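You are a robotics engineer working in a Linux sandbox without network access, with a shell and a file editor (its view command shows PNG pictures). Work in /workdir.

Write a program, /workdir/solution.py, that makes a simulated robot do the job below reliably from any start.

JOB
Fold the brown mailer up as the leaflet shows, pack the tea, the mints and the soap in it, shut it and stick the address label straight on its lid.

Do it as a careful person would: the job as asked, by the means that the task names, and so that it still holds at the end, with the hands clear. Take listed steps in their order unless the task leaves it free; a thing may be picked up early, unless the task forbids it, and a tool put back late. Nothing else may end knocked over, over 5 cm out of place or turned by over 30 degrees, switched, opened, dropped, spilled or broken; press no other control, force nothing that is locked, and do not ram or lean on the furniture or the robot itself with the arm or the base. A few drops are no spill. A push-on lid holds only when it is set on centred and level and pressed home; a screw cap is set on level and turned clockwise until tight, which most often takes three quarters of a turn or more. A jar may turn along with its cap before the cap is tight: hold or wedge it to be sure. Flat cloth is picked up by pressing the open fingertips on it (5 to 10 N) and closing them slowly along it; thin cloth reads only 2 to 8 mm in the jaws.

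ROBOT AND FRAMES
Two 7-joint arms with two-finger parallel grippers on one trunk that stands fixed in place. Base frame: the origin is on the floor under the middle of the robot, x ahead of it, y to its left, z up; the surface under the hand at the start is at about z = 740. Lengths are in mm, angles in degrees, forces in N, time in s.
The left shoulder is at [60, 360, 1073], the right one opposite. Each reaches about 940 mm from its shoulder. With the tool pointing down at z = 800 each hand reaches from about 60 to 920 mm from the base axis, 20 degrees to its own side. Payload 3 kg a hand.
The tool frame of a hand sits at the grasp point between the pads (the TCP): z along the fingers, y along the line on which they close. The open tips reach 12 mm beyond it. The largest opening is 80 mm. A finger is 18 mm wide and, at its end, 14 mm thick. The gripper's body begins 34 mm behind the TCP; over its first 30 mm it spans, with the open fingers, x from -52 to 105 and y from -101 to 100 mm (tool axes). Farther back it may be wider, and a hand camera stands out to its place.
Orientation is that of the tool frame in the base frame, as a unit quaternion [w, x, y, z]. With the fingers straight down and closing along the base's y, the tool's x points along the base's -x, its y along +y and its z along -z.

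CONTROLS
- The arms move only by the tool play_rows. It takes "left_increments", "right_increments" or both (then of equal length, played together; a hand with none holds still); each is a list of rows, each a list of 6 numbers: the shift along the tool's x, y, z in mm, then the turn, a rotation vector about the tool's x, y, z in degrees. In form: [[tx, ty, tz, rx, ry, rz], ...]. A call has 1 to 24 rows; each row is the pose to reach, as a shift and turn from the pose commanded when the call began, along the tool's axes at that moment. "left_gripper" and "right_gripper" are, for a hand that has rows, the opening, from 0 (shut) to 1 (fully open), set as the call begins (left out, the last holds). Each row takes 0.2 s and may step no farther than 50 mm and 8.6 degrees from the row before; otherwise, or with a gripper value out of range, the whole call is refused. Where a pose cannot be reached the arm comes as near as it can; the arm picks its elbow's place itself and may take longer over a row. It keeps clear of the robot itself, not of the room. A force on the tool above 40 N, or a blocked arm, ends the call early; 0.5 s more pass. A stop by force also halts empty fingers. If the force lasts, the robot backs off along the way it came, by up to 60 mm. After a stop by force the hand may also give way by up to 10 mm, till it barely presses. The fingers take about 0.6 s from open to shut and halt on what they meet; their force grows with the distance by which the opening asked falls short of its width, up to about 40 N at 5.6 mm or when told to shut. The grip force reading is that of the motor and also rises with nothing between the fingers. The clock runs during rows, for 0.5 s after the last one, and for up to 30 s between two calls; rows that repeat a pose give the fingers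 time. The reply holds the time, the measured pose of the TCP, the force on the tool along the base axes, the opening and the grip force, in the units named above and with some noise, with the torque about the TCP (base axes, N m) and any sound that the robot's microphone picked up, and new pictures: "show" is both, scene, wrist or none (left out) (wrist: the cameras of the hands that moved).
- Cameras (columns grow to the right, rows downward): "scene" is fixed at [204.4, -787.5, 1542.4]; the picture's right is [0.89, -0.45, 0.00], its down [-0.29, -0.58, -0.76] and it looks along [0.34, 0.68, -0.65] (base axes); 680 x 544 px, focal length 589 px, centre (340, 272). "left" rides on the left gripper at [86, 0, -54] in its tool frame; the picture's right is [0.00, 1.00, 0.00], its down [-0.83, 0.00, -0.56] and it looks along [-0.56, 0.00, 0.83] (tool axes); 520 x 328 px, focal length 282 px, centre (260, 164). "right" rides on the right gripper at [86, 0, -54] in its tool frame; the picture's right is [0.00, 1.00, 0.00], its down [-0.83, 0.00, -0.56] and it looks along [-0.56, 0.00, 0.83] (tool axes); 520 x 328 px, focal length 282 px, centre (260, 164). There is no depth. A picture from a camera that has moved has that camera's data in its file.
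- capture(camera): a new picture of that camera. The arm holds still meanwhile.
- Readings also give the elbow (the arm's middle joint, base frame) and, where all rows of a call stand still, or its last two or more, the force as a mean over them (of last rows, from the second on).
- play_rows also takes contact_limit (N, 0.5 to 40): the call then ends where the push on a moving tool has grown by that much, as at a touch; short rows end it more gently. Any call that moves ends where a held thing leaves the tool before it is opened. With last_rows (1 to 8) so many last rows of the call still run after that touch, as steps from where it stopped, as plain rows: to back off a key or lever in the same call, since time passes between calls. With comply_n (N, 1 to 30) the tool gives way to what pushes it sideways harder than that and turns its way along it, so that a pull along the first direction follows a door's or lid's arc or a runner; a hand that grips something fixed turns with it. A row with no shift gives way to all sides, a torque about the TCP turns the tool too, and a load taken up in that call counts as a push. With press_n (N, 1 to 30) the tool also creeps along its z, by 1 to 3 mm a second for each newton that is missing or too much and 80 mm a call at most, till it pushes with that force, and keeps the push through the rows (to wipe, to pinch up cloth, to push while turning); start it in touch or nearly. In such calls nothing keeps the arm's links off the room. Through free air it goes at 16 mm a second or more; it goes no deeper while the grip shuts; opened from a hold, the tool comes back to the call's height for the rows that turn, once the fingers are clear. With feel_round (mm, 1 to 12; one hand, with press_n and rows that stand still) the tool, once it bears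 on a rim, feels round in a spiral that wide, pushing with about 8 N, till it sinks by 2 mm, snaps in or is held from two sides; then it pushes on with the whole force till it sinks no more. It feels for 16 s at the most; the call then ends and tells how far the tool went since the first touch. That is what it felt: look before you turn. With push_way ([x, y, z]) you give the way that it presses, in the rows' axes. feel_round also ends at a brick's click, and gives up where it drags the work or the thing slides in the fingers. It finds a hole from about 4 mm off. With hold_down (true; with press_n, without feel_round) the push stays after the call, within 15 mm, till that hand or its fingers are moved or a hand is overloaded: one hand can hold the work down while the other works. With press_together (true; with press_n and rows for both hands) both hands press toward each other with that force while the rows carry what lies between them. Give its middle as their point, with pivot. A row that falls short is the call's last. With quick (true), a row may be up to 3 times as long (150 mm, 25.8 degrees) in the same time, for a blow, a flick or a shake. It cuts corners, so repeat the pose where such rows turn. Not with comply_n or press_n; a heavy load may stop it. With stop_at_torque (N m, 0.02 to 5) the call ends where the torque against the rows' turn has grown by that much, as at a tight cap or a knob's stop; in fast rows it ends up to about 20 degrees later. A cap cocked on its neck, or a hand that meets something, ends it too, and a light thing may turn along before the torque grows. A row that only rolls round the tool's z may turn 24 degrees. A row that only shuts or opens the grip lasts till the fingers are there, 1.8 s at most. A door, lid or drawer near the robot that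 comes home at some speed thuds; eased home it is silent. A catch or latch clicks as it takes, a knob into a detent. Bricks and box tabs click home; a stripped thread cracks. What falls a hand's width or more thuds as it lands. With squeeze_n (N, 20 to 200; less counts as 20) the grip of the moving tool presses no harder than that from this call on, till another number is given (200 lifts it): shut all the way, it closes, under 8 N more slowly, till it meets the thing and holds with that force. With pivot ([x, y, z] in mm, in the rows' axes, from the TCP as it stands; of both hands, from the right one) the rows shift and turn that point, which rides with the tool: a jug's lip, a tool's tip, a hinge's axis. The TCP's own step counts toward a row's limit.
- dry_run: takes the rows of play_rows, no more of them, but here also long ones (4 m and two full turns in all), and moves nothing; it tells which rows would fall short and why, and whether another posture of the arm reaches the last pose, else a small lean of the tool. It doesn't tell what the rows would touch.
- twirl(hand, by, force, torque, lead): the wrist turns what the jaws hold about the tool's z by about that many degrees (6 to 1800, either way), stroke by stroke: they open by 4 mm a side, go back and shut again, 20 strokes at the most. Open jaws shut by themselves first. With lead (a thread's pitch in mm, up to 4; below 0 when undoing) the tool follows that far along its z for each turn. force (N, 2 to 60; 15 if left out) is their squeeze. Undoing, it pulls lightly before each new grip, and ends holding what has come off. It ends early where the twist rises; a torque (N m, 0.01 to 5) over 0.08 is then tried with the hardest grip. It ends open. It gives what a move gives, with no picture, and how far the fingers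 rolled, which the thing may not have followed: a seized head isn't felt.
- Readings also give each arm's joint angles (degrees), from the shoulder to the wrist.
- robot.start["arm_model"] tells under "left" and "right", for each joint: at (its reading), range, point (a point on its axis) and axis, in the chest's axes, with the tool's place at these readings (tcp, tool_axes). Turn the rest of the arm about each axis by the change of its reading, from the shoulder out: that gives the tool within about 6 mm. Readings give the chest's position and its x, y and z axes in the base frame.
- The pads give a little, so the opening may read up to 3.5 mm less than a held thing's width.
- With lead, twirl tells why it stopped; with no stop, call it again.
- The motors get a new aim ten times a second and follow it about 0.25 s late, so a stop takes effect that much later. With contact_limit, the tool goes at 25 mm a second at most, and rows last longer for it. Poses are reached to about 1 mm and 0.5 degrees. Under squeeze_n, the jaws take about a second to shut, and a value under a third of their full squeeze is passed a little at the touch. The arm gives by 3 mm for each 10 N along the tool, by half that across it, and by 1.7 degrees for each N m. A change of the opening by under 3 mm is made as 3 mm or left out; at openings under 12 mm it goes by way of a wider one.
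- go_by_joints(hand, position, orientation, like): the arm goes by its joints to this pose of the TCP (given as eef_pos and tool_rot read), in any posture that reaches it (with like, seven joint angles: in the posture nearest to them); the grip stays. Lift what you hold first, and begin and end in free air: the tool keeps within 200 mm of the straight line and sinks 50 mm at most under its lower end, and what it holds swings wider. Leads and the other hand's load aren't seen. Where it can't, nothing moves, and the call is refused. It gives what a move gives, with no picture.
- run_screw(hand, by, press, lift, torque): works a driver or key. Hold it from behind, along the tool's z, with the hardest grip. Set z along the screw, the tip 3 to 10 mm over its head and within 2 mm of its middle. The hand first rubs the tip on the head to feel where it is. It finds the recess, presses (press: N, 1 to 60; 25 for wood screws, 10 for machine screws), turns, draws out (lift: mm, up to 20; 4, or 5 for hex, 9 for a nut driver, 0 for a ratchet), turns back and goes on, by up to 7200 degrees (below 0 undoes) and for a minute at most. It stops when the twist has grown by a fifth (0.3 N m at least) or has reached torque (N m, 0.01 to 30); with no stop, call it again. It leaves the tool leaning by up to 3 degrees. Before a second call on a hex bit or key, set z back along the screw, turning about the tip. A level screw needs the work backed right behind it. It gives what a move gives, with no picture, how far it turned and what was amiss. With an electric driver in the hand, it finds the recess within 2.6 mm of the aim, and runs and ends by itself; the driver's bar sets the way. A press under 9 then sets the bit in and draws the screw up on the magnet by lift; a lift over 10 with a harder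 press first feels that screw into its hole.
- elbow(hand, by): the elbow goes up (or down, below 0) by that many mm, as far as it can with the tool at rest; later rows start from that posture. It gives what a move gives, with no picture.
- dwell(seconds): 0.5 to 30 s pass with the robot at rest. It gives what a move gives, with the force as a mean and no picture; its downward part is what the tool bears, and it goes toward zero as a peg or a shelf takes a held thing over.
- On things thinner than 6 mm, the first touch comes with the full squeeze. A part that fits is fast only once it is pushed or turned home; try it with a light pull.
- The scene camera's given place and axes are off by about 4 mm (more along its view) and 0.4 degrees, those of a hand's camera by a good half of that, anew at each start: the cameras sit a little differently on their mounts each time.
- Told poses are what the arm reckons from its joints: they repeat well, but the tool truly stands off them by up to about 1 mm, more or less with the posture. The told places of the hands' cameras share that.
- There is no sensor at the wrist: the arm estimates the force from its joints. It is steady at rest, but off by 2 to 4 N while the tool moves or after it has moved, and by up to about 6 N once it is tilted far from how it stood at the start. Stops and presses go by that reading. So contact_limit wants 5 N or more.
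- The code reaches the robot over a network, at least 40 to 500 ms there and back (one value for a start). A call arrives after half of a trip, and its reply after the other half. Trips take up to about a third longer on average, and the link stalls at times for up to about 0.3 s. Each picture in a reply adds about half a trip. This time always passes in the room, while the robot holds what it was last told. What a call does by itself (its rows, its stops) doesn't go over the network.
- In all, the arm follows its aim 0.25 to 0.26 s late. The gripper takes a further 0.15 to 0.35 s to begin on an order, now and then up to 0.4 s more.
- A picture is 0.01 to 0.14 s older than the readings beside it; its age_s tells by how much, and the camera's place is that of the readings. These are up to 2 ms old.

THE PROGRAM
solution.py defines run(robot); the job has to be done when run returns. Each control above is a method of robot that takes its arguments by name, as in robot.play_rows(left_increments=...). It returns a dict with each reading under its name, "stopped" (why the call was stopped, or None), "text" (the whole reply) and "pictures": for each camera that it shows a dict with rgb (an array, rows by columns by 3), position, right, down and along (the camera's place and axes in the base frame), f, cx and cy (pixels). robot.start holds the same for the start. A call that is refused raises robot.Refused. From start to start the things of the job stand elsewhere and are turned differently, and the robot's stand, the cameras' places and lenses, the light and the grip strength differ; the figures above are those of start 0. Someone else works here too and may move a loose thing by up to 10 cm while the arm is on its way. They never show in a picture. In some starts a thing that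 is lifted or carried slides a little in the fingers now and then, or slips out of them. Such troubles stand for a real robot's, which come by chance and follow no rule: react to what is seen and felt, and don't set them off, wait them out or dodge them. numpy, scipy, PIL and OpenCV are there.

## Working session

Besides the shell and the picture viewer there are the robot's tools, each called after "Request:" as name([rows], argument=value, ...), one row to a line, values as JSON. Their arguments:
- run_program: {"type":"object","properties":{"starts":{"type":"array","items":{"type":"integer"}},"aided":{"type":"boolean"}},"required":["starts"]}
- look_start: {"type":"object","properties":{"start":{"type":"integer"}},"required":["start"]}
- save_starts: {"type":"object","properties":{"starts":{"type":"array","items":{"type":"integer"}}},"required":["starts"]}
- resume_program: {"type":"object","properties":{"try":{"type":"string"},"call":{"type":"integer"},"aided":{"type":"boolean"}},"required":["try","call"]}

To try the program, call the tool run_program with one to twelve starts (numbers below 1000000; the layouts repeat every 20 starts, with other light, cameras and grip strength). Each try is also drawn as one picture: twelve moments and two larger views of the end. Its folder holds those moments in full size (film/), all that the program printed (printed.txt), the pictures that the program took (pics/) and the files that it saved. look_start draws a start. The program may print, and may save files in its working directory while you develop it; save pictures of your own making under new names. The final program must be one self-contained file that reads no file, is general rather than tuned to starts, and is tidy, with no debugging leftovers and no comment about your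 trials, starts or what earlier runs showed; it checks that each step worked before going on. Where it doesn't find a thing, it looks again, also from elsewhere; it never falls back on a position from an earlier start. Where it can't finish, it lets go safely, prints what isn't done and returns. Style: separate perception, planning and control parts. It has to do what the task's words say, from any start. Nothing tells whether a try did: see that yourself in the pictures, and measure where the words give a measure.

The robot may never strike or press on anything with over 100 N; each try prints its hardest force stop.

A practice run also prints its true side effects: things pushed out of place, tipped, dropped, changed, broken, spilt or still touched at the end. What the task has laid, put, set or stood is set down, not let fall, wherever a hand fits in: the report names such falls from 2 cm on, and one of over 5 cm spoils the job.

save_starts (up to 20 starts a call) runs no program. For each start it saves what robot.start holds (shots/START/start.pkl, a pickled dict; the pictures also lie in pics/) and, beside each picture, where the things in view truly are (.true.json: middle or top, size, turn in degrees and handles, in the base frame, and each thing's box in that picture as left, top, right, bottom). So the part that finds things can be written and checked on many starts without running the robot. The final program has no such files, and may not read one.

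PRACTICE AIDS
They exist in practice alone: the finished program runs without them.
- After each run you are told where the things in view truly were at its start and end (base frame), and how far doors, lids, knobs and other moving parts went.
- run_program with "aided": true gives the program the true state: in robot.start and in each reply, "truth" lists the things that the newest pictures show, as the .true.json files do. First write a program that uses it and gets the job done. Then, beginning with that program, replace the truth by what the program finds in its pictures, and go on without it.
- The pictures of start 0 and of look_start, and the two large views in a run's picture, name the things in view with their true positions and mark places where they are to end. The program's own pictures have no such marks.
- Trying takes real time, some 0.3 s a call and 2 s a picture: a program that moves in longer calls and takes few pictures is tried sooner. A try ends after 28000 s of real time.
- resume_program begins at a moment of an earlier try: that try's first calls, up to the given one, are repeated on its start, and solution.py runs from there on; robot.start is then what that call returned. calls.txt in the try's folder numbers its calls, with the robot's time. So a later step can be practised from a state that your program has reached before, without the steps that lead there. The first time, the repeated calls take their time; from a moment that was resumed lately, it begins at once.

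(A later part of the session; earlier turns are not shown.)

Request:
run_program(starts=[102,105,107,108,111,113,116,117,118,103])

```text
start 102: the program ran to its end; ended at 1246 s after 591 calls; force stops 0; side effects: none; picture: runs/086_start102/film.png
truly, at the start (base frame, mm): brown mailer middle [358.0, -54.0, 741.0], turned -98.0 degrees; tea middle [476.0, 350.0, 750.0], turned 134.0 degrees; brown mailer inside top [362.0, -54.0, 743.0], turned -98.0 degrees; mints middle [364.0, 424.0, 749.0], turned -14.0 degrees; soap middle [320.0, 245.0, 750.0], turned -113.0 degrees; address label middle [428.0, -394.0, 815.0], turned -99.0 degrees; brown mailer right lid wing middle [528.0, -194.0, 741.0], turned to 0.0 degrees (shut 90.0, open 0.0); brown mailer tuck flap middle [631.0, -91.0, 741.0], turned to -0.0 degrees (shut 90.0, open 0.0); brown mailer lid middle [543.0, -79.0, 741.0], turned to -0.0 degrees (shut 90.0, open 0.0); brown mailer right back ear middle [432.0, -193.0, 741.0], turned to 0.0 degrees (shut 90.0, open 0.0); leaflet middle [787.0, -12.0, 873.0], turned -89.0 degrees; brown mailer back wall middle [451.0, -67.0, 741.0], turned to -0.0 degrees (shut 90.0, open 0.0); label feeder middle [468.0, -401.0, 777.0], turned -99.0 degrees; brown mailer left lid wing middle [559.0, 36.0, 741.0], turned to 0.0 degrees (shut 90.0, open 0.0); brown mailer right outer wall middle [339.0, -188.0, 741.0], turned to 0.0 degrees (shut 90.0, open 0.0); brown mailer right wall top middle [334.0, -224.0, 741.0], turned to 0.0 degrees (shut 90.0, open 0.0)
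truly, at the end (base frame, mm): address label middle [557.0, 178.0, 806.0], turned -170.0 degrees; label feeder middle [468.0, -401.0, 777.0], turned -99.0 degrees; brown mailer back wall middle [531.0, 236.0, 774.0], turned to 91.1 degrees (shut 90.0, open 0.0); brown mailer lid middle [541.0, 177.0, 804.0], turned to 91.1 degrees (shut 90.0, open 0.0); brown mailer left wall top middle [443.0, 159.0, 807.0], turned to 87.8 degrees (shut 90.0, open 0.0); brown mailer right wall top middle [640.0, 194.0, 807.0], turned to 89.0 degrees (shut 90.0, open 0.0); brown mailer left lid wing middle [451.0, 161.0, 780.0], turned to 90.5 degrees (shut 90.0, open 0.0); brown mailer left inner wall middle [447.0, 159.0, 775.0], turned to 91.6 degrees (shut 90.0, open 0.0); brown mailer left outer wall middle [440.0, 158.0, 774.0], turned to 89.6 degrees (shut 90.0, open 0.0); brown mailer right inner wall middle [636.0, 193.0, 775.0], turned to 90.3 degrees (shut 90.0, open 0.0); brown mailer right outer wall middle [643.0, 195.0, 774.0], turned to 89.6 degrees (shut 90.0, open 0.0); brown mailer front wall middle [552.0, 115.0, 774.0], turned to 89.3 degrees (shut 90.0, open 0.0)
truly, parts that move: brown mailer right lid wing turns from 90 (shut) to 0 (open) degrees: 0 at the start, 0 to 166.9 on the way, 90 at the end; brown mailer tuck flap turns from 90 (shut) to 0 (open) degrees: -0 at the start, -0 to 101.3 on the way, 88.5 at the end; brown mailer lid turns from 90 (shut) to 0 (open) degrees: -0 at the start, -0.5 to 91.5 on the way, 91.1 at the end; brown mailer right back ear turns from 90 (shut) to 0 (open) degrees: 0 at the start, 0 to 168.8 on the way, 89.6 at the end; brown mailer back wall turns from 90 (shut) to 0 (open) degrees: -0 at the start, -0.3 to 91.2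 on the way, 91.1 at the end; brown mailer left lid wing turns from 90 (shut) to 0 (open) degrees: 0 at the start, 0 to 168.5 on the way, 90.5 at the end; brown mailer right outer wall turns from 90 (shut) to 0 (open) degrees: 0 at the start, 0 to 90.4 on the way, 89.6 at the end; brown mailer right wall top turns from 90 (shut) to 0 (open) degrees: 0 at the start, 0 to 99 on the way, 89 at the end

start 105: the program ran to its end; ended at 1224 s after 602 calls; force stops 0; side effects: none; picture: runs/086_start105/film.png
truly, at the start (base frame, mm): brown mailer middle [470.0, -62.0, 741.0], turned 27.0 degrees; tea middle [479.0, 287.0, 750.0], turned 126.0 degrees; brown mailer inside top [468.0, -58.0, 743.0], turned 27.0 degrees; mints middle [306.0, 231.0, 749.0], turned 35.0 degrees; soap middle [368.0, 364.0, 750.0], turned -58.0 degrees; address label middle [556.0, -341.0, 815.0], turned -93.0 degrees; brown mailer front wall middle [513.0, -145.0, 741.0], turned to 0.0 degrees (shut 90.0, open 0.0); brown mailer left front ear middle [399.0, -202.0, 741.0], turned to -0.0 degrees (shut 90.0, open 0.0); label feeder middle [596.0, -343.0, 777.0], turned -93.0 degrees; brown mailer right lid wing middle [488.0, 158.0, 741.0], turned to 0.0 degrees (shut 90.0, open 0.0); brown mailer tuck flap middle [344.0, 183.0, 741.0], turned to -0.0 degrees (shut 90.0, open 0.0); brown mailer right front ear middle [626.0, -86.0, 741.0], turned to -0.0 degrees (shut 90.0, open 0.0); brown mailer left outer wall middle [349.0, -124.0, 741.0], turned to 0.0 degrees (shut 90.0, open 0.0); brown mailer lid middle [385.0, 104.0, 741.0], turned to -0.0 degrees (shut 90.0, open 0.0); brown mailer left wall top middle [317.0, -140.0, 741.0], turned to 0.0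 degrees (shut 90.0, open 0.0); brown mailer right outer wall middle [591.0, 0.0, 741.0], turned to 0.0 degrees (shut 90.0, open 0.0)
truly, at the end (base frame, mm): address label middle [466.0, -66.0, 806.0], turned 152.0 degrees; label feeder middle [596.0, -343.0, 777.0], turned -93.0 degrees; brown mailer left wall top middle [570.0, -124.0, 807.0], turned to 88.9 degrees (shut 90.0, open 0.0); brown mailer back wall middle [453.0, -130.0, 774.0], turned to 90.7 degrees (shut 90.0, open 0.0); brown mailer left lid wing middle [563.0, -121.0, 780.0], turned to 89.7 degrees (shut 90.0, open 0.0); brown mailer lid middle [482.0, -77.0, 804.0], turned to 91.5 degrees (shut 90.0, open 0.0); brown mailer left outer wall middle [573.0, -125.0, 774.0], turned to 89.6 degrees (shut 90.0, open 0.0)
truly, parts that move: brown mailer front wall turns from 90 (shut) to 0 (open) degrees: 0 at the start, -11.6 to 92.2 on the way, 89.4 at the end; brown mailer left front ear turns from 90 (shut) to 0 (open) degrees: -0 at the start, -0 to 168 on the way, 89.5 at the end; brown mailer right lid wing turns from 90 (shut) to 0 (open) degrees: 0 at the start, 0 to 165.8 on the way, 89.1 at the end; brown mailer tuck flap turns from 90 (shut) to 0 (open) degrees: -0 at the start, -0 to 101.4 on the way, 88.1 at the end; brown mailer right front ear turns from 90 (shut) to 0 (open) degrees: -0 at the start, -0 to 167.8 on the way, 89.6 at the end; brown mailer left outer wall turns from 90 (shut) to 0 (open) degrees: 0 at the start, 0 to 90.5 on the way, 89.6 at the end; brown mailer lid turns from 90 (shut) to 0 (open) degrees: -0 at the start, -1.9 to 91.5 on the way, 91.5 at the end; brown mailer left wall top turns from 90 (shut) to 0 (open) degrees: 0 at the start, 0 to 99.5 on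 the way, 88.9 at the end
raise the walls: the walls do not stand
raise the walls: left hand out of reach, approached as far as the arm can: row 4 (row 4: the arm would meet the other arm; short by 6.0 mm and 2.0 degrees)

start 107: the program ran to its end; ended at 1011 s after 533 calls; force stops 0; side effects: none; picture: runs/086_start107/film.png
truly, at the start (base frame, mm): brown mailer middle [577.0, -140.0, 741.0], turned -2.0 degrees; tea middle [679.0, 250.0, 750.0], turned 70.0 degrees; brown mailer inside top [577.0, -136.0, 743.0], turned -2.0 degrees; mints middle [443.0, 245.0, 749.0], turned -30.0 degrees; soap middle [630.0, 344.0, 750.0], turned -92.0 degrees; address label middle [530.0, -432.0, 815.0], turned -109.0 degrees; brown mailer tuck flap middle [588.0, 135.0, 741.0], turned to -0.0 degrees (shut 90.0, open 0.0); brown mailer lid middle [585.0, 46.0, 741.0], turned to -0.0 degrees (shut 90.0, open 0.0); brown mailer left lid wing middle [469.0, 52.0, 741.0], turned to 0.0 degrees (shut 90.0, open 0.0); brown mailer front wall middle [573.0, -234.0, 741.0], turned to 0.0 degrees (shut 90.0, open 0.0); label feeder middle [569.0, -445.0, 777.0], turned -109.0 degrees; brown mailer right front ear middle [700.0, -238.0, 741.0], turned to -0.0 degrees (shut 90.0, open 0.0); brown mailer right lid wing middle [701.0, 42.0, 741.0], turned to 0.0 degrees (shut 90.0, open 0.0); brown mailer left front ear middle [446.0, -227.0, 741.0], turned to -0.0 degrees (shut 90.0, open 0.0); brown mailer back wall middle [581.0, -46.0, 741.0], turned to -0.0 degrees (shut 90.0, open 0.0); brown mailer left back ear middle [453.0, -42.0, 741.0], turned to 0.0 degrees (shut 90.0, open 0.0)
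truly, at the end (base frame, mm): address label middle [483.0, -92.0, 806.0], turned -20.0 degrees; label feeder middle [568.0, -445.0, 777.0], turned -109.0 degrees; brown mailer back wall middle [482.0, -154.0, 774.0], turned to 90.7 degrees (shut 90.0, open 0.0); brown mailer left wall top middle [597.0, -131.0, 807.0], turned to 87.8 degrees (shut 90.0, open 0.0); brown mailer lid middle [503.0, -97.0, 804.0], turned to 91.5 degrees (shut 90.0, open 0.0); brown mailer left lid wing middle [590.0, -129.0, 780.0], turned to 89.7 degrees (shut 90.0, open 0.0); brown mailer left inner wall middle [594.0, -130.0, 775.0], turned to 91.6 degrees (shut 90.0, open 0.0); brown mailer left outer wall middle [601.0, -133.0, 774.0], turned to 89.6 degrees (shut 90.0, open 0.0)
truly, parts that move: brown mailer tuck flap turns from 90 (shut) to 0 (open) degrees: -0 at the start, -0.1 to 101.5 on the way, 88.1 at the end; brown mailer lid turns from 90 (shut) to 0 (open) degrees: -0 at the start, -2.4 to 91.5 on the way, 91.5 at the end; brown mailer left lid wing turns from 90 (shut) to 0 (open) degrees: 0 at the start, 0 to 167 on the way, 89.7 at the end; brown mailer front wall turns from 90 (shut) to 0 (open) degrees: 0 at the start, -6.1 to 91.2 on the way, 89.4 at the end; brown mailer right front ear turns from 90 (shut) to 0 (open) degrees: -0 at the start, -0 to 168.3 on the way, 89.6 at the end; brown mailer right lid wing turns from 90 (shut) to 0 (open) degrees: 0 at the start, 0 to 165.9 on the way, 89.1 at the end; brown mailer left front ear turns from 90 (shut) to 0 (open) degrees: -0 at the start, -0 to 167.2 on the way, 89.5 at the end; brown mailer back wall turns from 90 (shut) to 0 (open) degrees: -0 at the start, -0 to 91.2 on the way, 90.7 at the end
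pack the mints, soap: stopped in row 4 (left hand): the held thing left the tool; the commanded pose is now the measured one

start 108: the program ran to its end; ended at 1215 s after 580 calls; force stops 0; side effects: none; picture: runs/086_start108/film.png
truly, at the start (base frame, mm): brown mailer middle [438.0, 134.0, 741.0], turned -173.0 degrees; tea middle [473.0, 412.0, 750.0], turned -166.0 degrees; brown mailer inside top [439.0, 130.0, 743.0], turned -173.0 degrees; mints middle [323.0, 460.0, 749.0], turned -17.0 degrees; soap middle [373.0, 314.0, 750.0], turned -35.0 degrees; address label middle [363.0, -315.0, 815.0], turned -54.0 degrees; brown mailer left lid wing middle [577.0, -38.0, 741.0], turned to 0.0 degrees (shut 90.0, open 0.0); brown mailer left back ear middle [576.0, 57.0, 741.0], turned to 0.0 degrees (shut 90.0, open 0.0); brown mailer left outer wall middle [573.0, 150.0, 741.0], turned to 0.0 degrees (shut 90.0, open 0.0); brown mailer left wall top middle [609.0, 155.0, 741.0], turned to 0.0 degrees (shut 90.0, open 0.0); brown mailer lid middle [461.0, -51.0, 741.0], turned to -0.0 degrees (shut 90.0, open 0.0); brown mailer back wall middle [450.0, 40.0, 741.0], turned to -0.0 degrees (shut 90.0, open 0.0); brown mailer left inner wall middle [644.0, 159.0, 741.0], turned to 0.0 degrees (shut 90.0, open 0.0); leaflet middle [840.0, 119.0, 873.0], turned -90.0 degrees; brown mailer tuck flap middle [472.0, -139.0, 741.0], turned to -0.0 degrees (shut 90.0, open 0.0); brown mailer left front ear middle [553.0, 241.0, 741.0], turned to -0.0 degrees (shut 90.0, open 0.0)
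truly, at the end (base frame, mm): address label middle [499.0, 2.0, 806.0], turned 10.0 degrees; label feeder middle [396.0, -291.0, 777.0], turned -54.0 degrees
truly, parts that move: brown mailer left lid wing turns from 90 (shut) to 0 (open) degrees: 0 at the start, 0 to 166.1 on the way, 89.2 at the end; brown mailer left back ear turns from 90 (shut) to 0 (open) degrees: 0 at the start, 0 to 167.8 on the way, 89.6 at the end; brown mailer left outer wall turns from 90 (shut) to 0 (open) degrees: 0 at the start, 0 to 90.4 on the way, 89.6 at the end; brown mailer left wall top turns from 90 (shut) to 0 (open) degrees: 0 at the start, 0 to 99.5 on the way, 88.4 at the end; brown mailer lid turns from 90 (shut) to 0 (open) degrees: -0 at the start, -0.9 to 91.5 on the way, 91.5 at the end; brown mailer back wall turns from 90 (shut) to 0 (open) degrees: -0 at the start, -0 to 91.2 on the way, 90.7 at the end; brown mailer left inner wall turns from 90 (shut) to 0 (open) degrees: 0 at the start, 0 to 109.8 on the way, 91 at the end; brown mailer tuck flap turns from 90 (shut) to 0 (open) degrees: -0 at the start, -0 to 101.8 on the way, 88.1 at the end
raise the walls: the tea has moved

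start 111: the program ran to its end; ended at 991 s after 521 calls; force stops 0; side effects: none; picture: runs/086_start111/film.png
truly, at the start (base frame, mm): brown mailer middle [407.0, 16.0, 741.0], turned -90.0 degrees; tea middle [563.0, 431.0, 750.0], turned -11.0 degrees; brown mailer inside top [411.0, 16.0, 743.0], turned -90.0 degrees; mints middle [336.0, 398.0, 749.0], turned 92.0 degrees; soap middle [454.0, 432.0, 750.0], turned 101.0 degrees; address label middle [492.0, -289.0, 815.0], turned -120.0 degrees; brown mailer back wall middle [501.0, 16.0, 741.0], turned to -0.0 degrees (shut 90.0, open 0.0); brown mailer lid middle [593.0, 15.0, 741.0], turned to -0.0 degrees (shut 90.0, open 0.0); brown mailer right back ear middle [499.0, -112.0, 741.0], turned to 0.0 degrees (shut 90.0, open 0.0); brown mailer right lid wing middle [593.0, -101.0, 741.0], turned to 0.0 degrees (shut 90.0, open 0.0); brown mailer right outer wall middle [406.0, -120.0, 741.0], turned to 0.0 degrees (shut 90.0, open 0.0); brown mailer tuck flap middle [682.0, 14.0, 741.0], turned to -0.0 degrees (shut 90.0, open 0.0); brown mailer left lid wing middle [595.0, 131.0, 741.0], turned to 0.0 degrees (shut 90.0, open 0.0); brown mailer left back ear middle [501.0, 143.0, 741.0], turned to 0.0 degrees (shut 90.0, open 0.0); brown mailer right wall top middle [406.0, -155.0, 741.0], turned to 0.0 degrees (shut 90.0, open 0.0); brown mailer right inner wall middle [405.0, -191.0, 741.0], turned to 0.0 degrees (shut 90.0, open 0.0)
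truly, at the end (base frame, mm): address label middle [451.0, 58.0, 806.0], turned 100.0 degrees; label feeder middle [527.0, -310.0, 777.0], turned -120.0 degrees; brown mailer left wall top middle [428.0, 176.0, 807.0], turned to 88.9 degrees (shut 90.0, open 0.0); brown mailer left outer wall middle [428.0, 180.0, 774.0], turned to 89.6 degrees (shut 90.0, open 0.0); brown mailer left lid wing middle [431.0, 169.0, 780.0], turned to 89.1 degrees (shut 90.0, open 0.0); brown mailer left inner wall middle [429.0, 173.0, 775.0], turned to 90.4 degrees (shut 90.0, open 0.0); brown mailer lid middle [446.0, 78.0, 804.0], turned to 91.5 degrees (shut 90.0, open 0.0)
truly, parts that move: brown mailer back wall turns from 90 (shut) to 0 (open) degrees: -0 at the start, -0 to 91.2 on the way, 90.7 at the end; brown mailer lid turns from 90 (shut) to 0 (open) degrees: -0 at the start, -0.9 to 91.5 on the way, 91.5 at the end; brown mailer right back ear turns from 90 (shut) to 0 (open) degrees: 0 at the start, 0 to 168 on the way, 89.6 at the end; brown mailer right lid wing turns from 90 (shut) to 0 (open) degrees: 0 at the start, 0 to 166.9 on the way, 89.4 at the end; brown mailer right outer wall turns from 90 (shut) to 0 (open) degrees: 0 at the start, 0 to 90.4 on the way, 89.6 at the end; brown mailer tuck flap turns from 90 (shut) to 0 (open) degrees: -0 at the start, -0 to 101.6 on the way, 88.1 at the end; brown mailer left lid wing turns from 90 (shut) to 0 (open) degrees: 0 at the start, 0 to 165.2 on the way, 89.1 at the end; brown mailer left back ear turns from 90 (shut) to 0 (open) degrees: 0 at the start, 0 to 168 on the way, 89.6 at the end

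start 113: the program ran to its end; ended at 1054 s after 521 calls; force stops 0; side effects: none; picture: runs/086_start113/film.png
truly, at the start (base frame, mm): brown mailer middle [463.0, -119.0, 741.0], turned -90.0 degrees; tea middle [382.0, 261.0, 750.0], turned 133.0 degrees; brown mailer inside top [467.0, -119.0, 743.0], turned -90.0 degrees; mints middle [550.0, 344.0, 749.0], turned 37.0 degrees; soap middle [493.0, 214.0, 750.0], turned -41.0 degrees; address label middle [533.0, -353.0, 815.0], turned -101.0 degrees; label feeder middle [573.0, -361.0, 777.0], turned -101.0 degrees; brown mailer right back ear middle [556.0, -247.0, 741.0], turned to 0.0 degrees (shut 90.0, open 0.0); brown mailer right lid wing middle [650.0, -235.0, 741.0], turned to 0.0 degrees (shut 90.0, open 0.0); brown mailer right wall top middle [463.0, -291.0, 741.0], turned to 0.0 degrees (shut 90.0, open 0.0); brown mailer right inner wall middle [463.0, -326.0, 741.0], turned to 0.0 degrees (shut 90.0, open 0.0); brown mailer right outer wall middle [463.0, -255.0, 741.0], turned to 0.0 degrees (shut 90.0, open 0.0); brown mailer lid middle [649.0, -119.0, 741.0], turned to -0.0 degrees (shut 90.0, open 0.0); brown mailer back wall middle [557.0, -119.0, 741.0], turned to -0.0 degrees (shut 90.0, open 0.0); brown mailer tuck flap middle [738.0, -119.0, 741.0], turned to -0.0 degrees (shut 90.0, open 0.0); brown mailer right front ear middle [370.0, -247.0, 741.0], turned to -0.0 degrees (shut 90.0, open 0.0)
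truly, at the end (base frame, mm): address label middle [450.0, 67.0, 806.0], turned 98.0 degrees; label feeder middle [573.0, -362.0, 777.0], turned -101.0 degrees; brown mailer left wall top middle [433.0, 182.0, 807.0], turned to 89.9 degrees (shut 90.0, open 0.0); brown mailer left outer wall middle [433.0, 185.0, 774.0], turned to 89.6 degrees (shut 90.0, open 0.0); brown mailer left lid wing middle [435.0, 174.0, 780.0], turned to 89.8 degrees (shut 90.0, open 0.0); brown mailer left inner wall middle [434.0, 178.0, 775.0], turned to 89.4 degrees (shut 90.0, open 0.0); brown mailer lid middle [447.0, 83.0, 804.0], turned to 91.5 degrees (shut 90.0, open 0.0)
truly, parts that move: brown mailer right back ear turns from 90 (shut) to 0 (open) degrees: 0 at the start, 0 to 168.5 on the way, 89.6 at the end; brown mailer right lid wing turns from 90 (shut) to 0 (open) degrees: 0 at the start, 0 to 167.1 on the way, 90 at the end; brown mailer right wall top turns from 90 (shut) to 0 (open) degrees: 0 at the start, 0 to 99.1 on the way, 80.2 at the end; brown mailer right inner wall turns from 90 (shut) to 0 (open) degrees: 0 at the start, 0 to 109.2 on the way, 99.1 at the end; brown mailer right outer wall turns from 90 (shut) to 0 (open) degrees: 0 at the start, 0 to 90.4 on the way, 89.7 at the end; brown mailer lid turns from 90 (shut) to 0 (open) degrees: -0 at the start, -1.1 to 91.5 on the way, 91.5 at the end; brown mailer back wall turns from 90 (shut) to 0 (open) degrees: -0 at the start, -0 to 91.2 on the way, 90.7 at the end; brown mailer tuck flap turns from 90 (shut) to 0 (open) degrees: -0 at the start, -0 to 101.8 on the way, 88.1 at the end

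start 116: the program ran to its end; ended at 1201 s after 565 calls; force stops 0; side effects: none; picture: runs/086_start116/film.png
truly, at the start (base frame, mm): brown mailer middle [500.0, -135.0, 741.0], turned -76.0 degrees; tea middle [522.0, 210.0, 750.0], turned 21.0 degrees; brown mailer inside top [504.0, -134.0, 743.0], turned -76.0 degrees; mints middle [629.0, 216.0, 749.0], turned 72.0 degrees; soap middle [462.0, 319.0, 750.0], turned 81.0 degrees; address label middle [687.0, -439.0, 815.0], turned -110.0 degrees; brown mailer front wall middle [409.0, -158.0, 741.0], turned to 0.0 degrees (shut 90.0, open 0.0); brown mailer right outer wall middle [533.0, -267.0, 741.0], turned to 0.0 degrees (shut 90.0, open 0.0); brown mailer right front ear middle [441.0, -281.0, 741.0], turned to -0.0 degrees (shut 90.0, open 0.0); brown mailer right wall top middle [542.0, -301.0, 741.0], turned to 0.0 degrees (shut 90.0, open 0.0); brown mailer back wall middle [591.0, -112.0, 741.0], turned to -0.0 degrees (shut 90.0, open 0.0); brown mailer right back ear middle [621.0, -236.0, 741.0], turned to 0.0 degrees (shut 90.0, open 0.0); brown mailer right inner wall middle [551.0, -336.0, 741.0], turned to 0.0 degrees (shut 90.0, open 0.0); brown mailer left front ear middle [379.0, -34.0, 741.0], turned to -0.0 degrees (shut 90.0, open 0.0); brown mailer left outer wall middle [466.0, -3.0, 741.0], turned to 0.0 degrees (shut 90.0, open 0.0); brown mailer left back ear middle [558.0, 12.0, 741.0], turned to 0.0 degrees (shut 90.0, open 0.0)
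truly, at the end (base frame, mm): address label middle [482.0, -50.0, 806.0], turned -1.0 degrees; label feeder middle [725.0, -453.0, 777.0], turned -110.0 degrees; brown mailer back wall middle [499.0, -115.0, 774.0], turned to 90.7 degrees (shut 90.0, open 0.0)
truly, parts that move: brown mailer front wall turns from 90 (shut) to 0 (open) degrees: 0 at the start, -6 to 91.2 on the way, 89.4 at the end; brown mailer right outer wall turns from 90 (shut) to 0 (open) degrees: 0 at the start, 0 to 90.5 on the way, 89.7 at the end; brown mailer right front ear turns from 90 (shut) to 0 (open) degrees: -0 at the start, -0 to 168.4 on the way, 89.6 at the end; brown mailer right wall top turns from 90 (shut) to 0 (open) degrees: 0 at the start, 0 to 99.5 on the way, 80 at the end; brown mailer back wall turns from 90 (shut) to 0 (open) degrees: -0 at the start, -0.2 to 91.2 on the way, 90.7 at the end; brown mailer right back ear turns from 90 (shut) to 0 (open) degrees: 0 at the start, 0 to 168.1 on the way, 89.6 at the end; brown mailer right inner wall turns from 90 (shut) to 0 (open) degrees: 0 at the start, 0 to 110.3 on the way, 99.3 at the end; brown mailer left front ear turns from 90 (shut) to 0 (open) degrees: -0 at the start, -0 to 167.4 on the way, 89.5 at the end
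pack the tea, mints, soap: the tea has moved

start 117: the program ran to its end; ended at 956 s after 493 calls; force stops 0; side effects: none; picture: runs/086_start117/film.png
truly, at the start (base frame, mm): brown mailer middle [558.0, 52.0, 741.0], turned -154.0 degrees; tea middle [604.0, 303.0, 750.0], turned -15.0 degrees; brown mailer inside top [559.0, 48.0, 743.0], turned -154.0 degrees; mints middle [441.0, 345.0, 749.0], turned 57.0 degrees; soap middle [467.0, 258.0, 750.0], turned -15.0 degrees; address label middle [467.0, -412.0, 815.0], turned -104.0 degrees; brown mailer lid middle [640.0, -115.0, 741.0], turned to -0.0 degrees (shut 90.0, open 0.0); brown mailer back wall middle [599.0, -33.0, 741.0], turned to -0.0 degrees (shut 90.0, open 0.0); brown mailer right lid wing middle [536.0, -168.0, 741.0], turned to 0.0 degrees (shut 90.0, open 0.0); brown mailer tuck flap middle [679.0, -195.0, 741.0], turned to -0.0 degrees (shut 90.0, open 0.0); brown mailer left lid wing middle [745.0, -65.0, 741.0], turned to 0.0 degrees (shut 90.0, open 0.0); brown mailer right back ear middle [484.0, -88.0, 741.0], turned to 0.0 degrees (shut 90.0, open 0.0); brown mailer left back ear middle [713.0, 25.0, 741.0], turned to 0.0 degrees (shut 90.0, open 0.0); leaflet middle [891.0, -2.0, 873.0], turned -91.0 degrees; brown mailer left front ear middle [631.0, 191.0, 741.0], turned to -0.0 degrees (shut 90.0, open 0.0); brown mailer right outer wall middle [436.0, -8.0, 741.0], turned to 0.0 degrees (shut 90.0, open 0.0)
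truly, at the end (base frame, mm): address label middle [466.0, 85.0, 806.0], turned -20.0 degrees; label feeder middle [506.0, -422.0, 777.0], turned -104.0 degrees; brown mailer right wall top middle [389.0, 118.0, 807.0], turned to 90.1 degrees (shut 90.0, open 0.0); brown mailer front wall middle [504.0, 142.0, 774.0], turned to 89.3 degrees (shut 90.0, open 0.0); brown mailer lid middle [483.0, 83.0, 804.0], turned to 91.2 degrees (shut 90.0, open 0.0); brown mailer right lid wing middle [396.0, 115.0, 780.0], turned to 89.5 degrees (shut 90.0, open 0.0)
truly, parts that move: brown mailer lid turns from 90 (shut) to 0 (open) degrees: -0 at the start, -2.3 to 91.2 on the way, 91.2 at the end; brown mailer back wall turns from 90 (shut) to 0 (open) degrees: -0 at the start, -0 to 91.2 on the way, 91 at the end; brown mailer right lid wing turns from 90 (shut) to 0 (open) degrees: 0 at the start, 0 to 165.8 on the way, 89.5 at the end; brown mailer tuck flap turns from 90 (shut) to 0 (open) degrees: -0 at the start, -0 to 101.2 on the way, 88.4 at the end; brown mailer left lid wing turns from 90 (shut) to 0 (open) degrees: 0 at the start, 0 to 167.2 on the way, 89.9 at the end; brown mailer right back ear turns from 90 (shut) to 0 (open) degrees: 0 at the start, 0 to 167.1 on the way, 89.6 at the end; brown mailer left back ear turns from 90 (shut) to 0 (open) degrees: 0 at the start, 0 to 167.7 on the way, 89.6 at the end; brown mailer left front ear turns from 90 (shut) to 0 (open) degrees: -0 at the start, -0 to 168.1 on the way, 89.5 at the end

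start 118: the program ran to its end; ended at 989 s after 493 calls; force stops 0; side effects: none; picture: runs/086_start118/film.png
truly, at the start (base frame, mm): brown mailer middle [569.0, 179.0, 741.0], turned -163.0 degrees; tea middle [631.0, 428.0, 750.0], turned -28.0 degrees; brown mailer inside top [570.0, 175.0, 743.0], turned -163.0 degrees; mints middle [520.0, 531.0, 749.0], turned -14.0 degrees; soap middle [524.0, 423.0, 750.0], turned -47.0 degrees; address label middle [652.0, -265.0, 815.0], turned -81.0 degrees; brown mailer right lid wing middle [511.0, -34.0, 741.0], turned to 0.0 degrees (shut 90.0, open 0.0); brown mailer right back ear middle [473.0, 54.0, 741.0], turned to 0.0 degrees (shut 90.0, open 0.0); brown mailer lid middle [622.0, 1.0, 741.0], turned to -0.0 degrees (shut 90.0, open 0.0); brown mailer back wall middle [596.0, 89.0, 741.0], turned to -0.0 degrees (shut 90.0, open 0.0); brown mailer tuck flap middle [648.0, -84.0, 741.0], turned to -0.0 degrees (shut 90.0, open 0.0); brown mailer right outer wall middle [438.0, 140.0, 741.0], turned to -0.0 degrees (shut 90.0, open 0.0); brown mailer right wall top middle [404.0, 130.0, 741.0], turned to -0.0 degrees (shut 90.0, open 0.0); brown mailer left lid wing middle [734.0, 34.0, 741.0], turned to 0.0 degrees (shut 90.0, open 0.0); brown mailer right inner wall middle [370.0, 120.0, 741.0], turned to -0.0 degrees (shut 90.0, open 0.0); brown mailer left back ear middle [717.0, 127.0, 741.0], turned to 0.0 degrees (shut 90.0, open 0.0)
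truly, at the end (base frame, mm): address label middle [522.0, 182.0, 806.0], turned 20.0 degrees; brown mailer right wall top middle [598.0, 209.0, 807.0], turned to 89.5 degrees (shut 90.0, open 0.0); brown mailer back wall middle [483.0, 232.0, 774.0], turned to 91.1 degrees (shut 90.0, open 0.0); brown mailer lid middle [504.0, 175.0, 804.0], turned to 91.1 degrees (shut 90.0, open 0.0); brown mailer right inner wall middle [595.0, 208.0, 775.0], turned to 89.8 degrees (shut 90.0, open 0.0); brown mailer right outer wall middle [601.0, 210.0, 774.0], turned to 89.6 degrees (shut 90.0, open 0.0); brown mailer left wall top middle [410.0, 140.0, 807.0], turned to 88.8 degrees (shut 90.0, open 0.0); label feeder middle [693.0, -259.0, 777.0], turned -82.0 degrees; brown mailer left inner wall middle [413.0, 142.0, 775.0], turned to 90.6 degrees (shut 90.0, open 0.0); brown mailer left outer wall middle [407.0, 139.0, 774.0], turned to 89.6 degrees (shut 90.0, open 0.0); brown mailer front wall middle [525.0, 116.0, 774.0], turned to 89.2 degrees (shut 90.0, open 0.0)
truly, parts that move: brown mailer right lid wing turns from 90 (shut) to 0 (open) degrees: 0 at the start, 0 to 166.9 on the way, 89.7 at the end; brown mailer right back ear turns from 90 (shut) to 0 (open) degrees: 0 at the start, 0 to 166.6 on the way, 89.6 at the end; brown mailer lid turns from 90 (shut) to 0 (open) degrees: -0 at the start, -2.6 to 91.1 on the way, 91.1 at the end; brown mailer back wall turns from 90 (shut) to 0 (open) degrees: -0 at the start, -0 to 91.2 on the way, 91.1 at the end; brown mailer tuck flap turns from 90 (shut) to 0 (open) degrees: -0 at the start, -0.1 to 101.6 on the way, 88.5 at the end; brown mailer right outer wall turns from 90 (shut) to 0 (open) degrees: -0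 at the start, -0 to 90.4 on the way, 89.6 at the end; brown mailer right wall top turns from 90 (shut) to 0 (open) degrees: -0 at the start, -0 to 99.2 on the way, 89.5 at the end; brown mailer left lid wing turns from 90 (shut) to 0 (open) degrees: 0 at the start, 0 to 164.7 on the way, 89.1 at the end

start 103: the program ran to its end; ended at 1271 s after 605 calls; force stops 0; side effects: none; picture: runs/086_start103/film.png
truly, at the start (base frame, mm): brown mailer middle [328.0, 75.0, 741.0], turned -96.0 degrees; tea middle [454.0, 366.0, 750.0], turned 59.0 degrees; brown mailer inside top [332.0, 74.0, 743.0], turned -96.0 degrees; mints middle [534.0, 253.0, 749.0], turned -172.0 degrees; soap middle [303.0, 391.0, 750.0], turned 126.0 degrees; address label middle [615.0, -275.0, 815.0], turned -91.0 degrees; brown mailer left inner wall middle [351.0, 280.0, 741.0], turned to 0.0 degrees (shut 90.0, open 0.0); brown mailer left wall top middle [347.0, 245.0, 741.0], turned to 0.0 degrees (shut 90.0, open 0.0); brown mailer left outer wall middle [343.0, 210.0, 741.0], turned to 0.0 degrees (shut 90.0, open 0.0); brown mailer left back ear middle [435.0, 191.0, 741.0], turned to 0.0 degrees (shut 90.0, open 0.0); brown mailer left lid wing middle [527.0, 169.0, 741.0], turned to 0.0 degrees (shut 90.0, open 0.0); brown mailer left front ear middle [250.0, 212.0, 741.0], turned to -0.0 degrees (shut 90.0, open 0.0); brown mailer tuck flap middle [602.0, 43.0, 741.0], turned to -0.0 degrees (shut 90.0, open 0.0); leaflet middle [812.0, 147.0, 873.0], turned -79.0 degrees; brown mailer right lid wing middle [501.0, -62.0, 741.0], turned to 0.0 degrees (shut 90.0, open 0.0); brown mailer lid middle [513.0, 53.0, 741.0], turned to -0.0 degrees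 (shut 90.0, open 0.0)
truly, at the end (base frame, mm): brown mailer middle [419.0, 26.0, 741.0], turned -180.0 degrees; address label middle [400.0, 30.0, 806.0], turned 0.0 degrees; label feeder middle [655.0, -275.0, 777.0], turned -91.0 degrees
truly, parts that move: brown mailer left inner wall turns from 90 (shut) to 0 (open) degrees: 0 at the start, 0 to 108.6 on the way, 90.6 at the end; brown mailer left wall top turns from 90 (shut) to 0 (open) degrees: 0 at the start, 0 to 99.4 on the way, 88.7 at the end; brown mailer left outer wall turns from 90 (shut) to 0 (open) degrees: 0 at the start, 0 to 90.4 on the way, 89.6 at the end; brown mailer left back ear turns from 90 (shut) to 0 (open) degrees: 0 at the start, 0 to 167.8 on the way, 89.6 at the end; brown mailer left lid wing turns from 90 (shut) to 0 (open) degrees: 0 at the start, 0 to 166.8 on the way, 90 at the end; brown mailer left front ear turns from 90 (shut) to 0 (open) degrees: -0 at the start, -0 to 167.1 on the way, 89.5 at the end; brown mailer tuck flap turns from 90 (shut) to 0 (open) degrees: -0 at the start, -0 to 101.6 on the way, 88.1 at the end; brown mailer right lid wing turns from 90 (shut) to 0 (open) degrees: 0 at the start, 0 to 167.2 on the way, 90.1 at the end
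```

```bash
cd /workdir && ls runs | tail -15 && cmp solution.py tmp/final_a.py && echo same && wc -l solution.py && ls runs/086_start108
```

```text
085_start72
085_start74
085_start75
085_start79
085_start80
086_start102
086_start103
086_start105
086_start107
086_start108
086_start111
086_start113
086_start116
086_start117
086_start118
same
2322 solution.py
calls.txt
film
film.png
pics
printed.txt
solution.py
```

View /workdir/runs/086_start108/film.png

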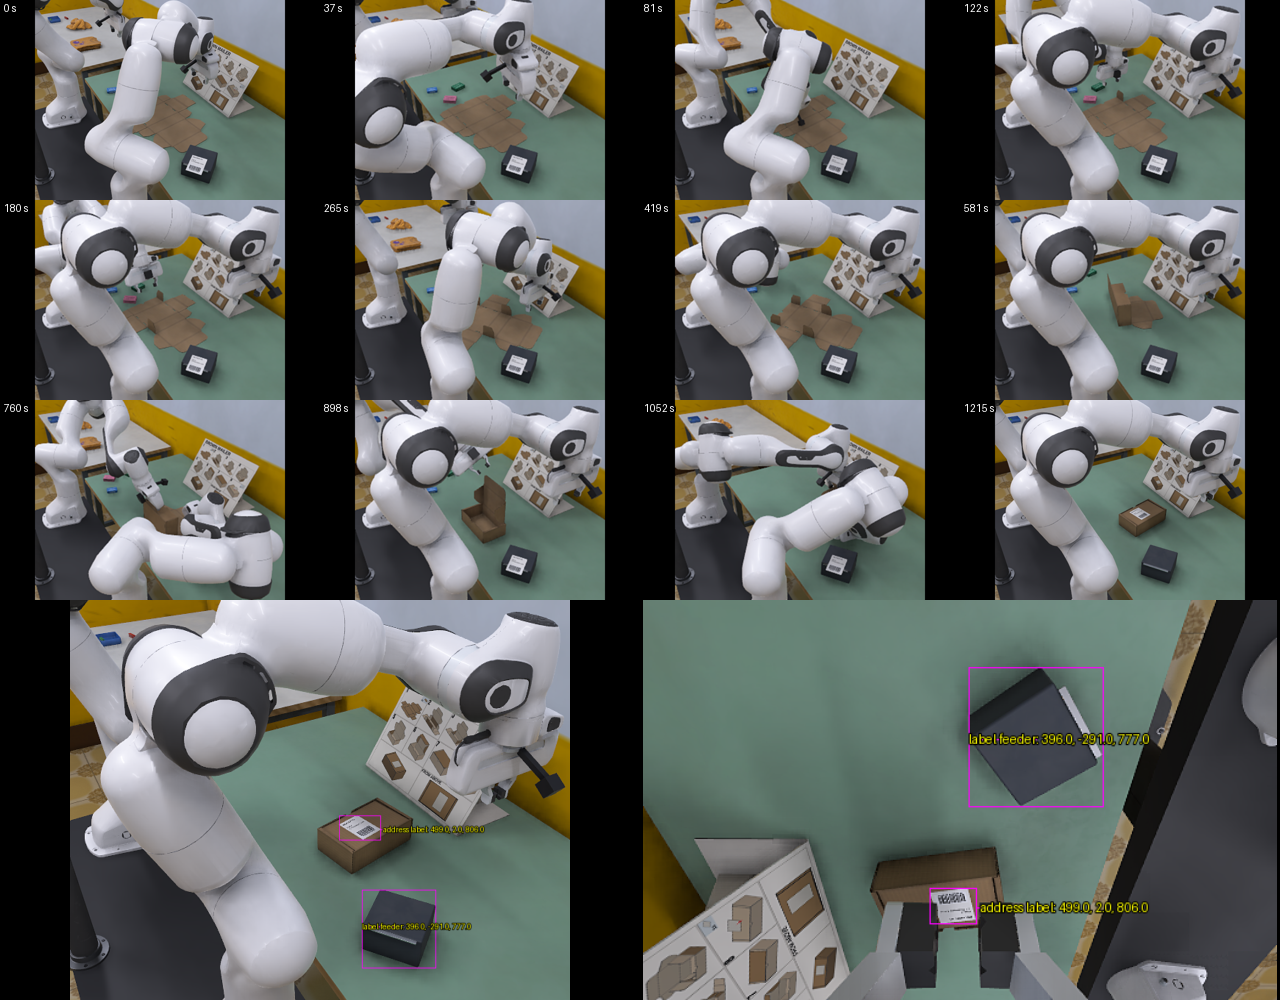

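View /workdir/runs/086_start116/film.png

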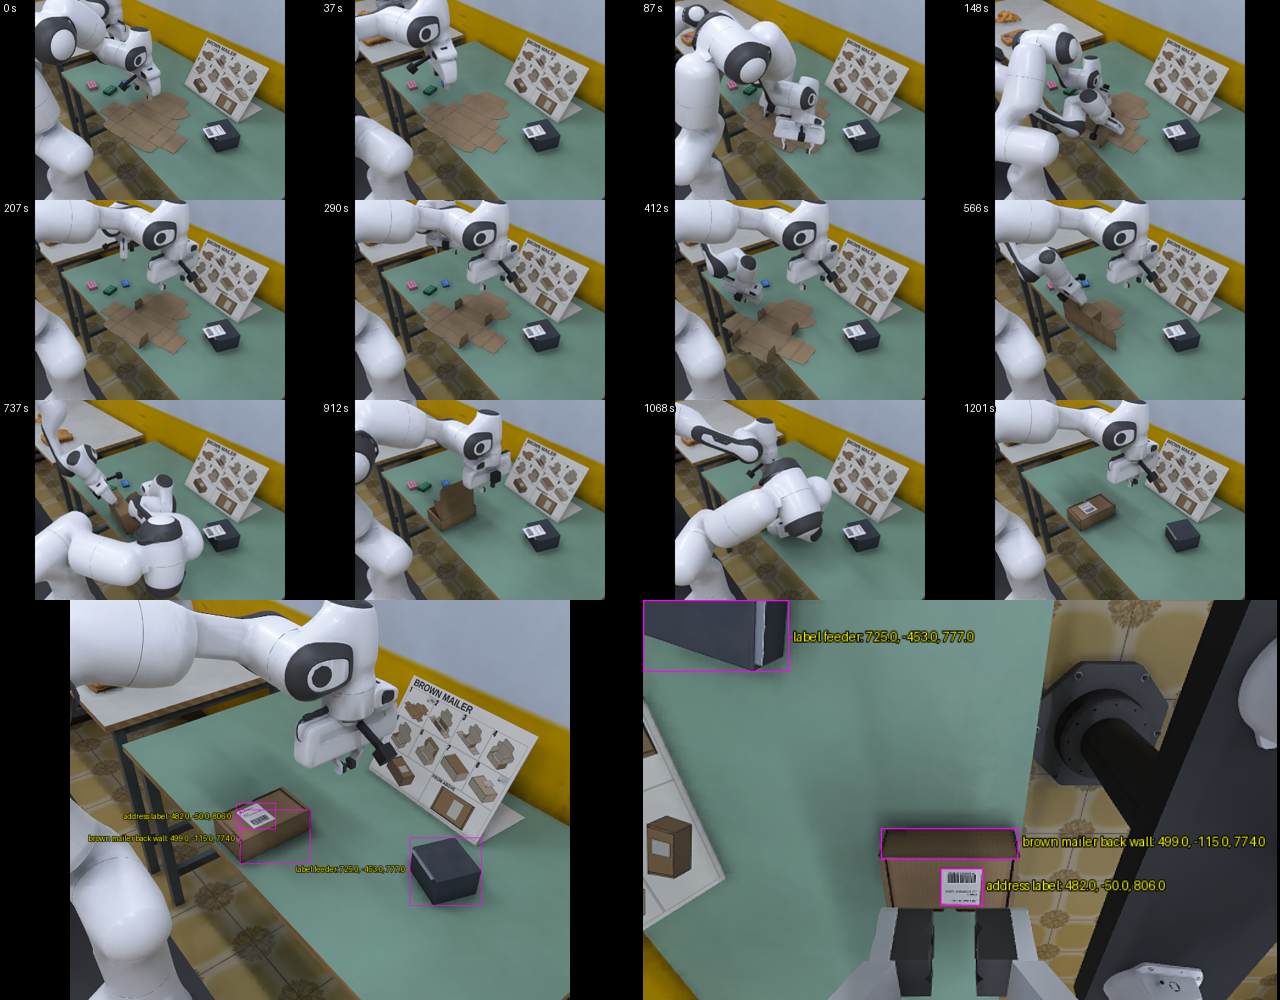

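```bash
cd /workdir && for r in runs/086_start*; do echo "== $r: $(ls $r/pics | grep -c png) pics; film: $(ls $r/film | tail -3 | tr '\n' ' ')"; cat $r/printed.txt | head -8; done
```

```text
== runs/086_start102: 116 pics; film: 09_931s.png 10_1090s.png 11_1246s.png 
== runs/086_start103: 116 pics; film: 09_973s.png 10_1141s.png 11_1271s.png 
== runs/086_start105: 112 pics; film: 09_933s.png 10_1095s.png 11_1224s.png 
raise the walls: the walls do not stand
raise the walls: left hand out of reach, approached as far as the arm can: row 4 (row 4: the arm would meet the other arm; short by 6.0 mm and 2.0 degrees)
== runs/086_start107: 110 pics; film: 09_784s.png 10_876s.png 11_1011s.png 
pack the mints, soap: stopped in row 4 (left hand): the held thing left the tool; the commanded pose is now the measured one
== runs/086_start108: 111 pics; film: 09_898s.png 10_1052s.png 11_1215s.png 
raise the walls: the tea has moved
== runs/086_start111: 98 pics; film: 09_767s.png 10_852s.png 11_991s.png 
== runs/086_start113: 105 pics; film: 09_783s.png 10_918s.png 11_1054s.png 
== runs/086_start116: 118 pics; film: 09_912s.png 10_1068s.png 11_1201s.png 
pack the tea, mints, soap: the tea has moved
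== runs/086_start117: 96 pics; film: 09_773s.png 10_862s.png 11_956s.png 
== runs/086_start118: 97 pics; film: 09_767s.png 10_853s.png 11_989s.png 
```

```bash
cd /workdir && cat > tmp/ends.py <<'E'
import sys,glob
from PIL import Image, ImageDraw
runs=sorted(glob.glob('runs/%s_start*'%sys.argv[1]))
W,H=640,200
im=Image.new('RGB',(W*2,H*((len(runs)+1)//2)))
for i,r in enumerate(runs):
    f=Image.open(r+'/film.png').crop((0,600,1280,1000)).resize((W,H),Image.LANCZOS)
    ImageDraw.Draw(f).text((2,2),r[-3:],fill='white')
    im.paste(f,((i%2)*W,(i//2)*H))
im.save('tmp/ends.png')
E
python3 tmp/ends.py 086
```

```text
(no output)
```

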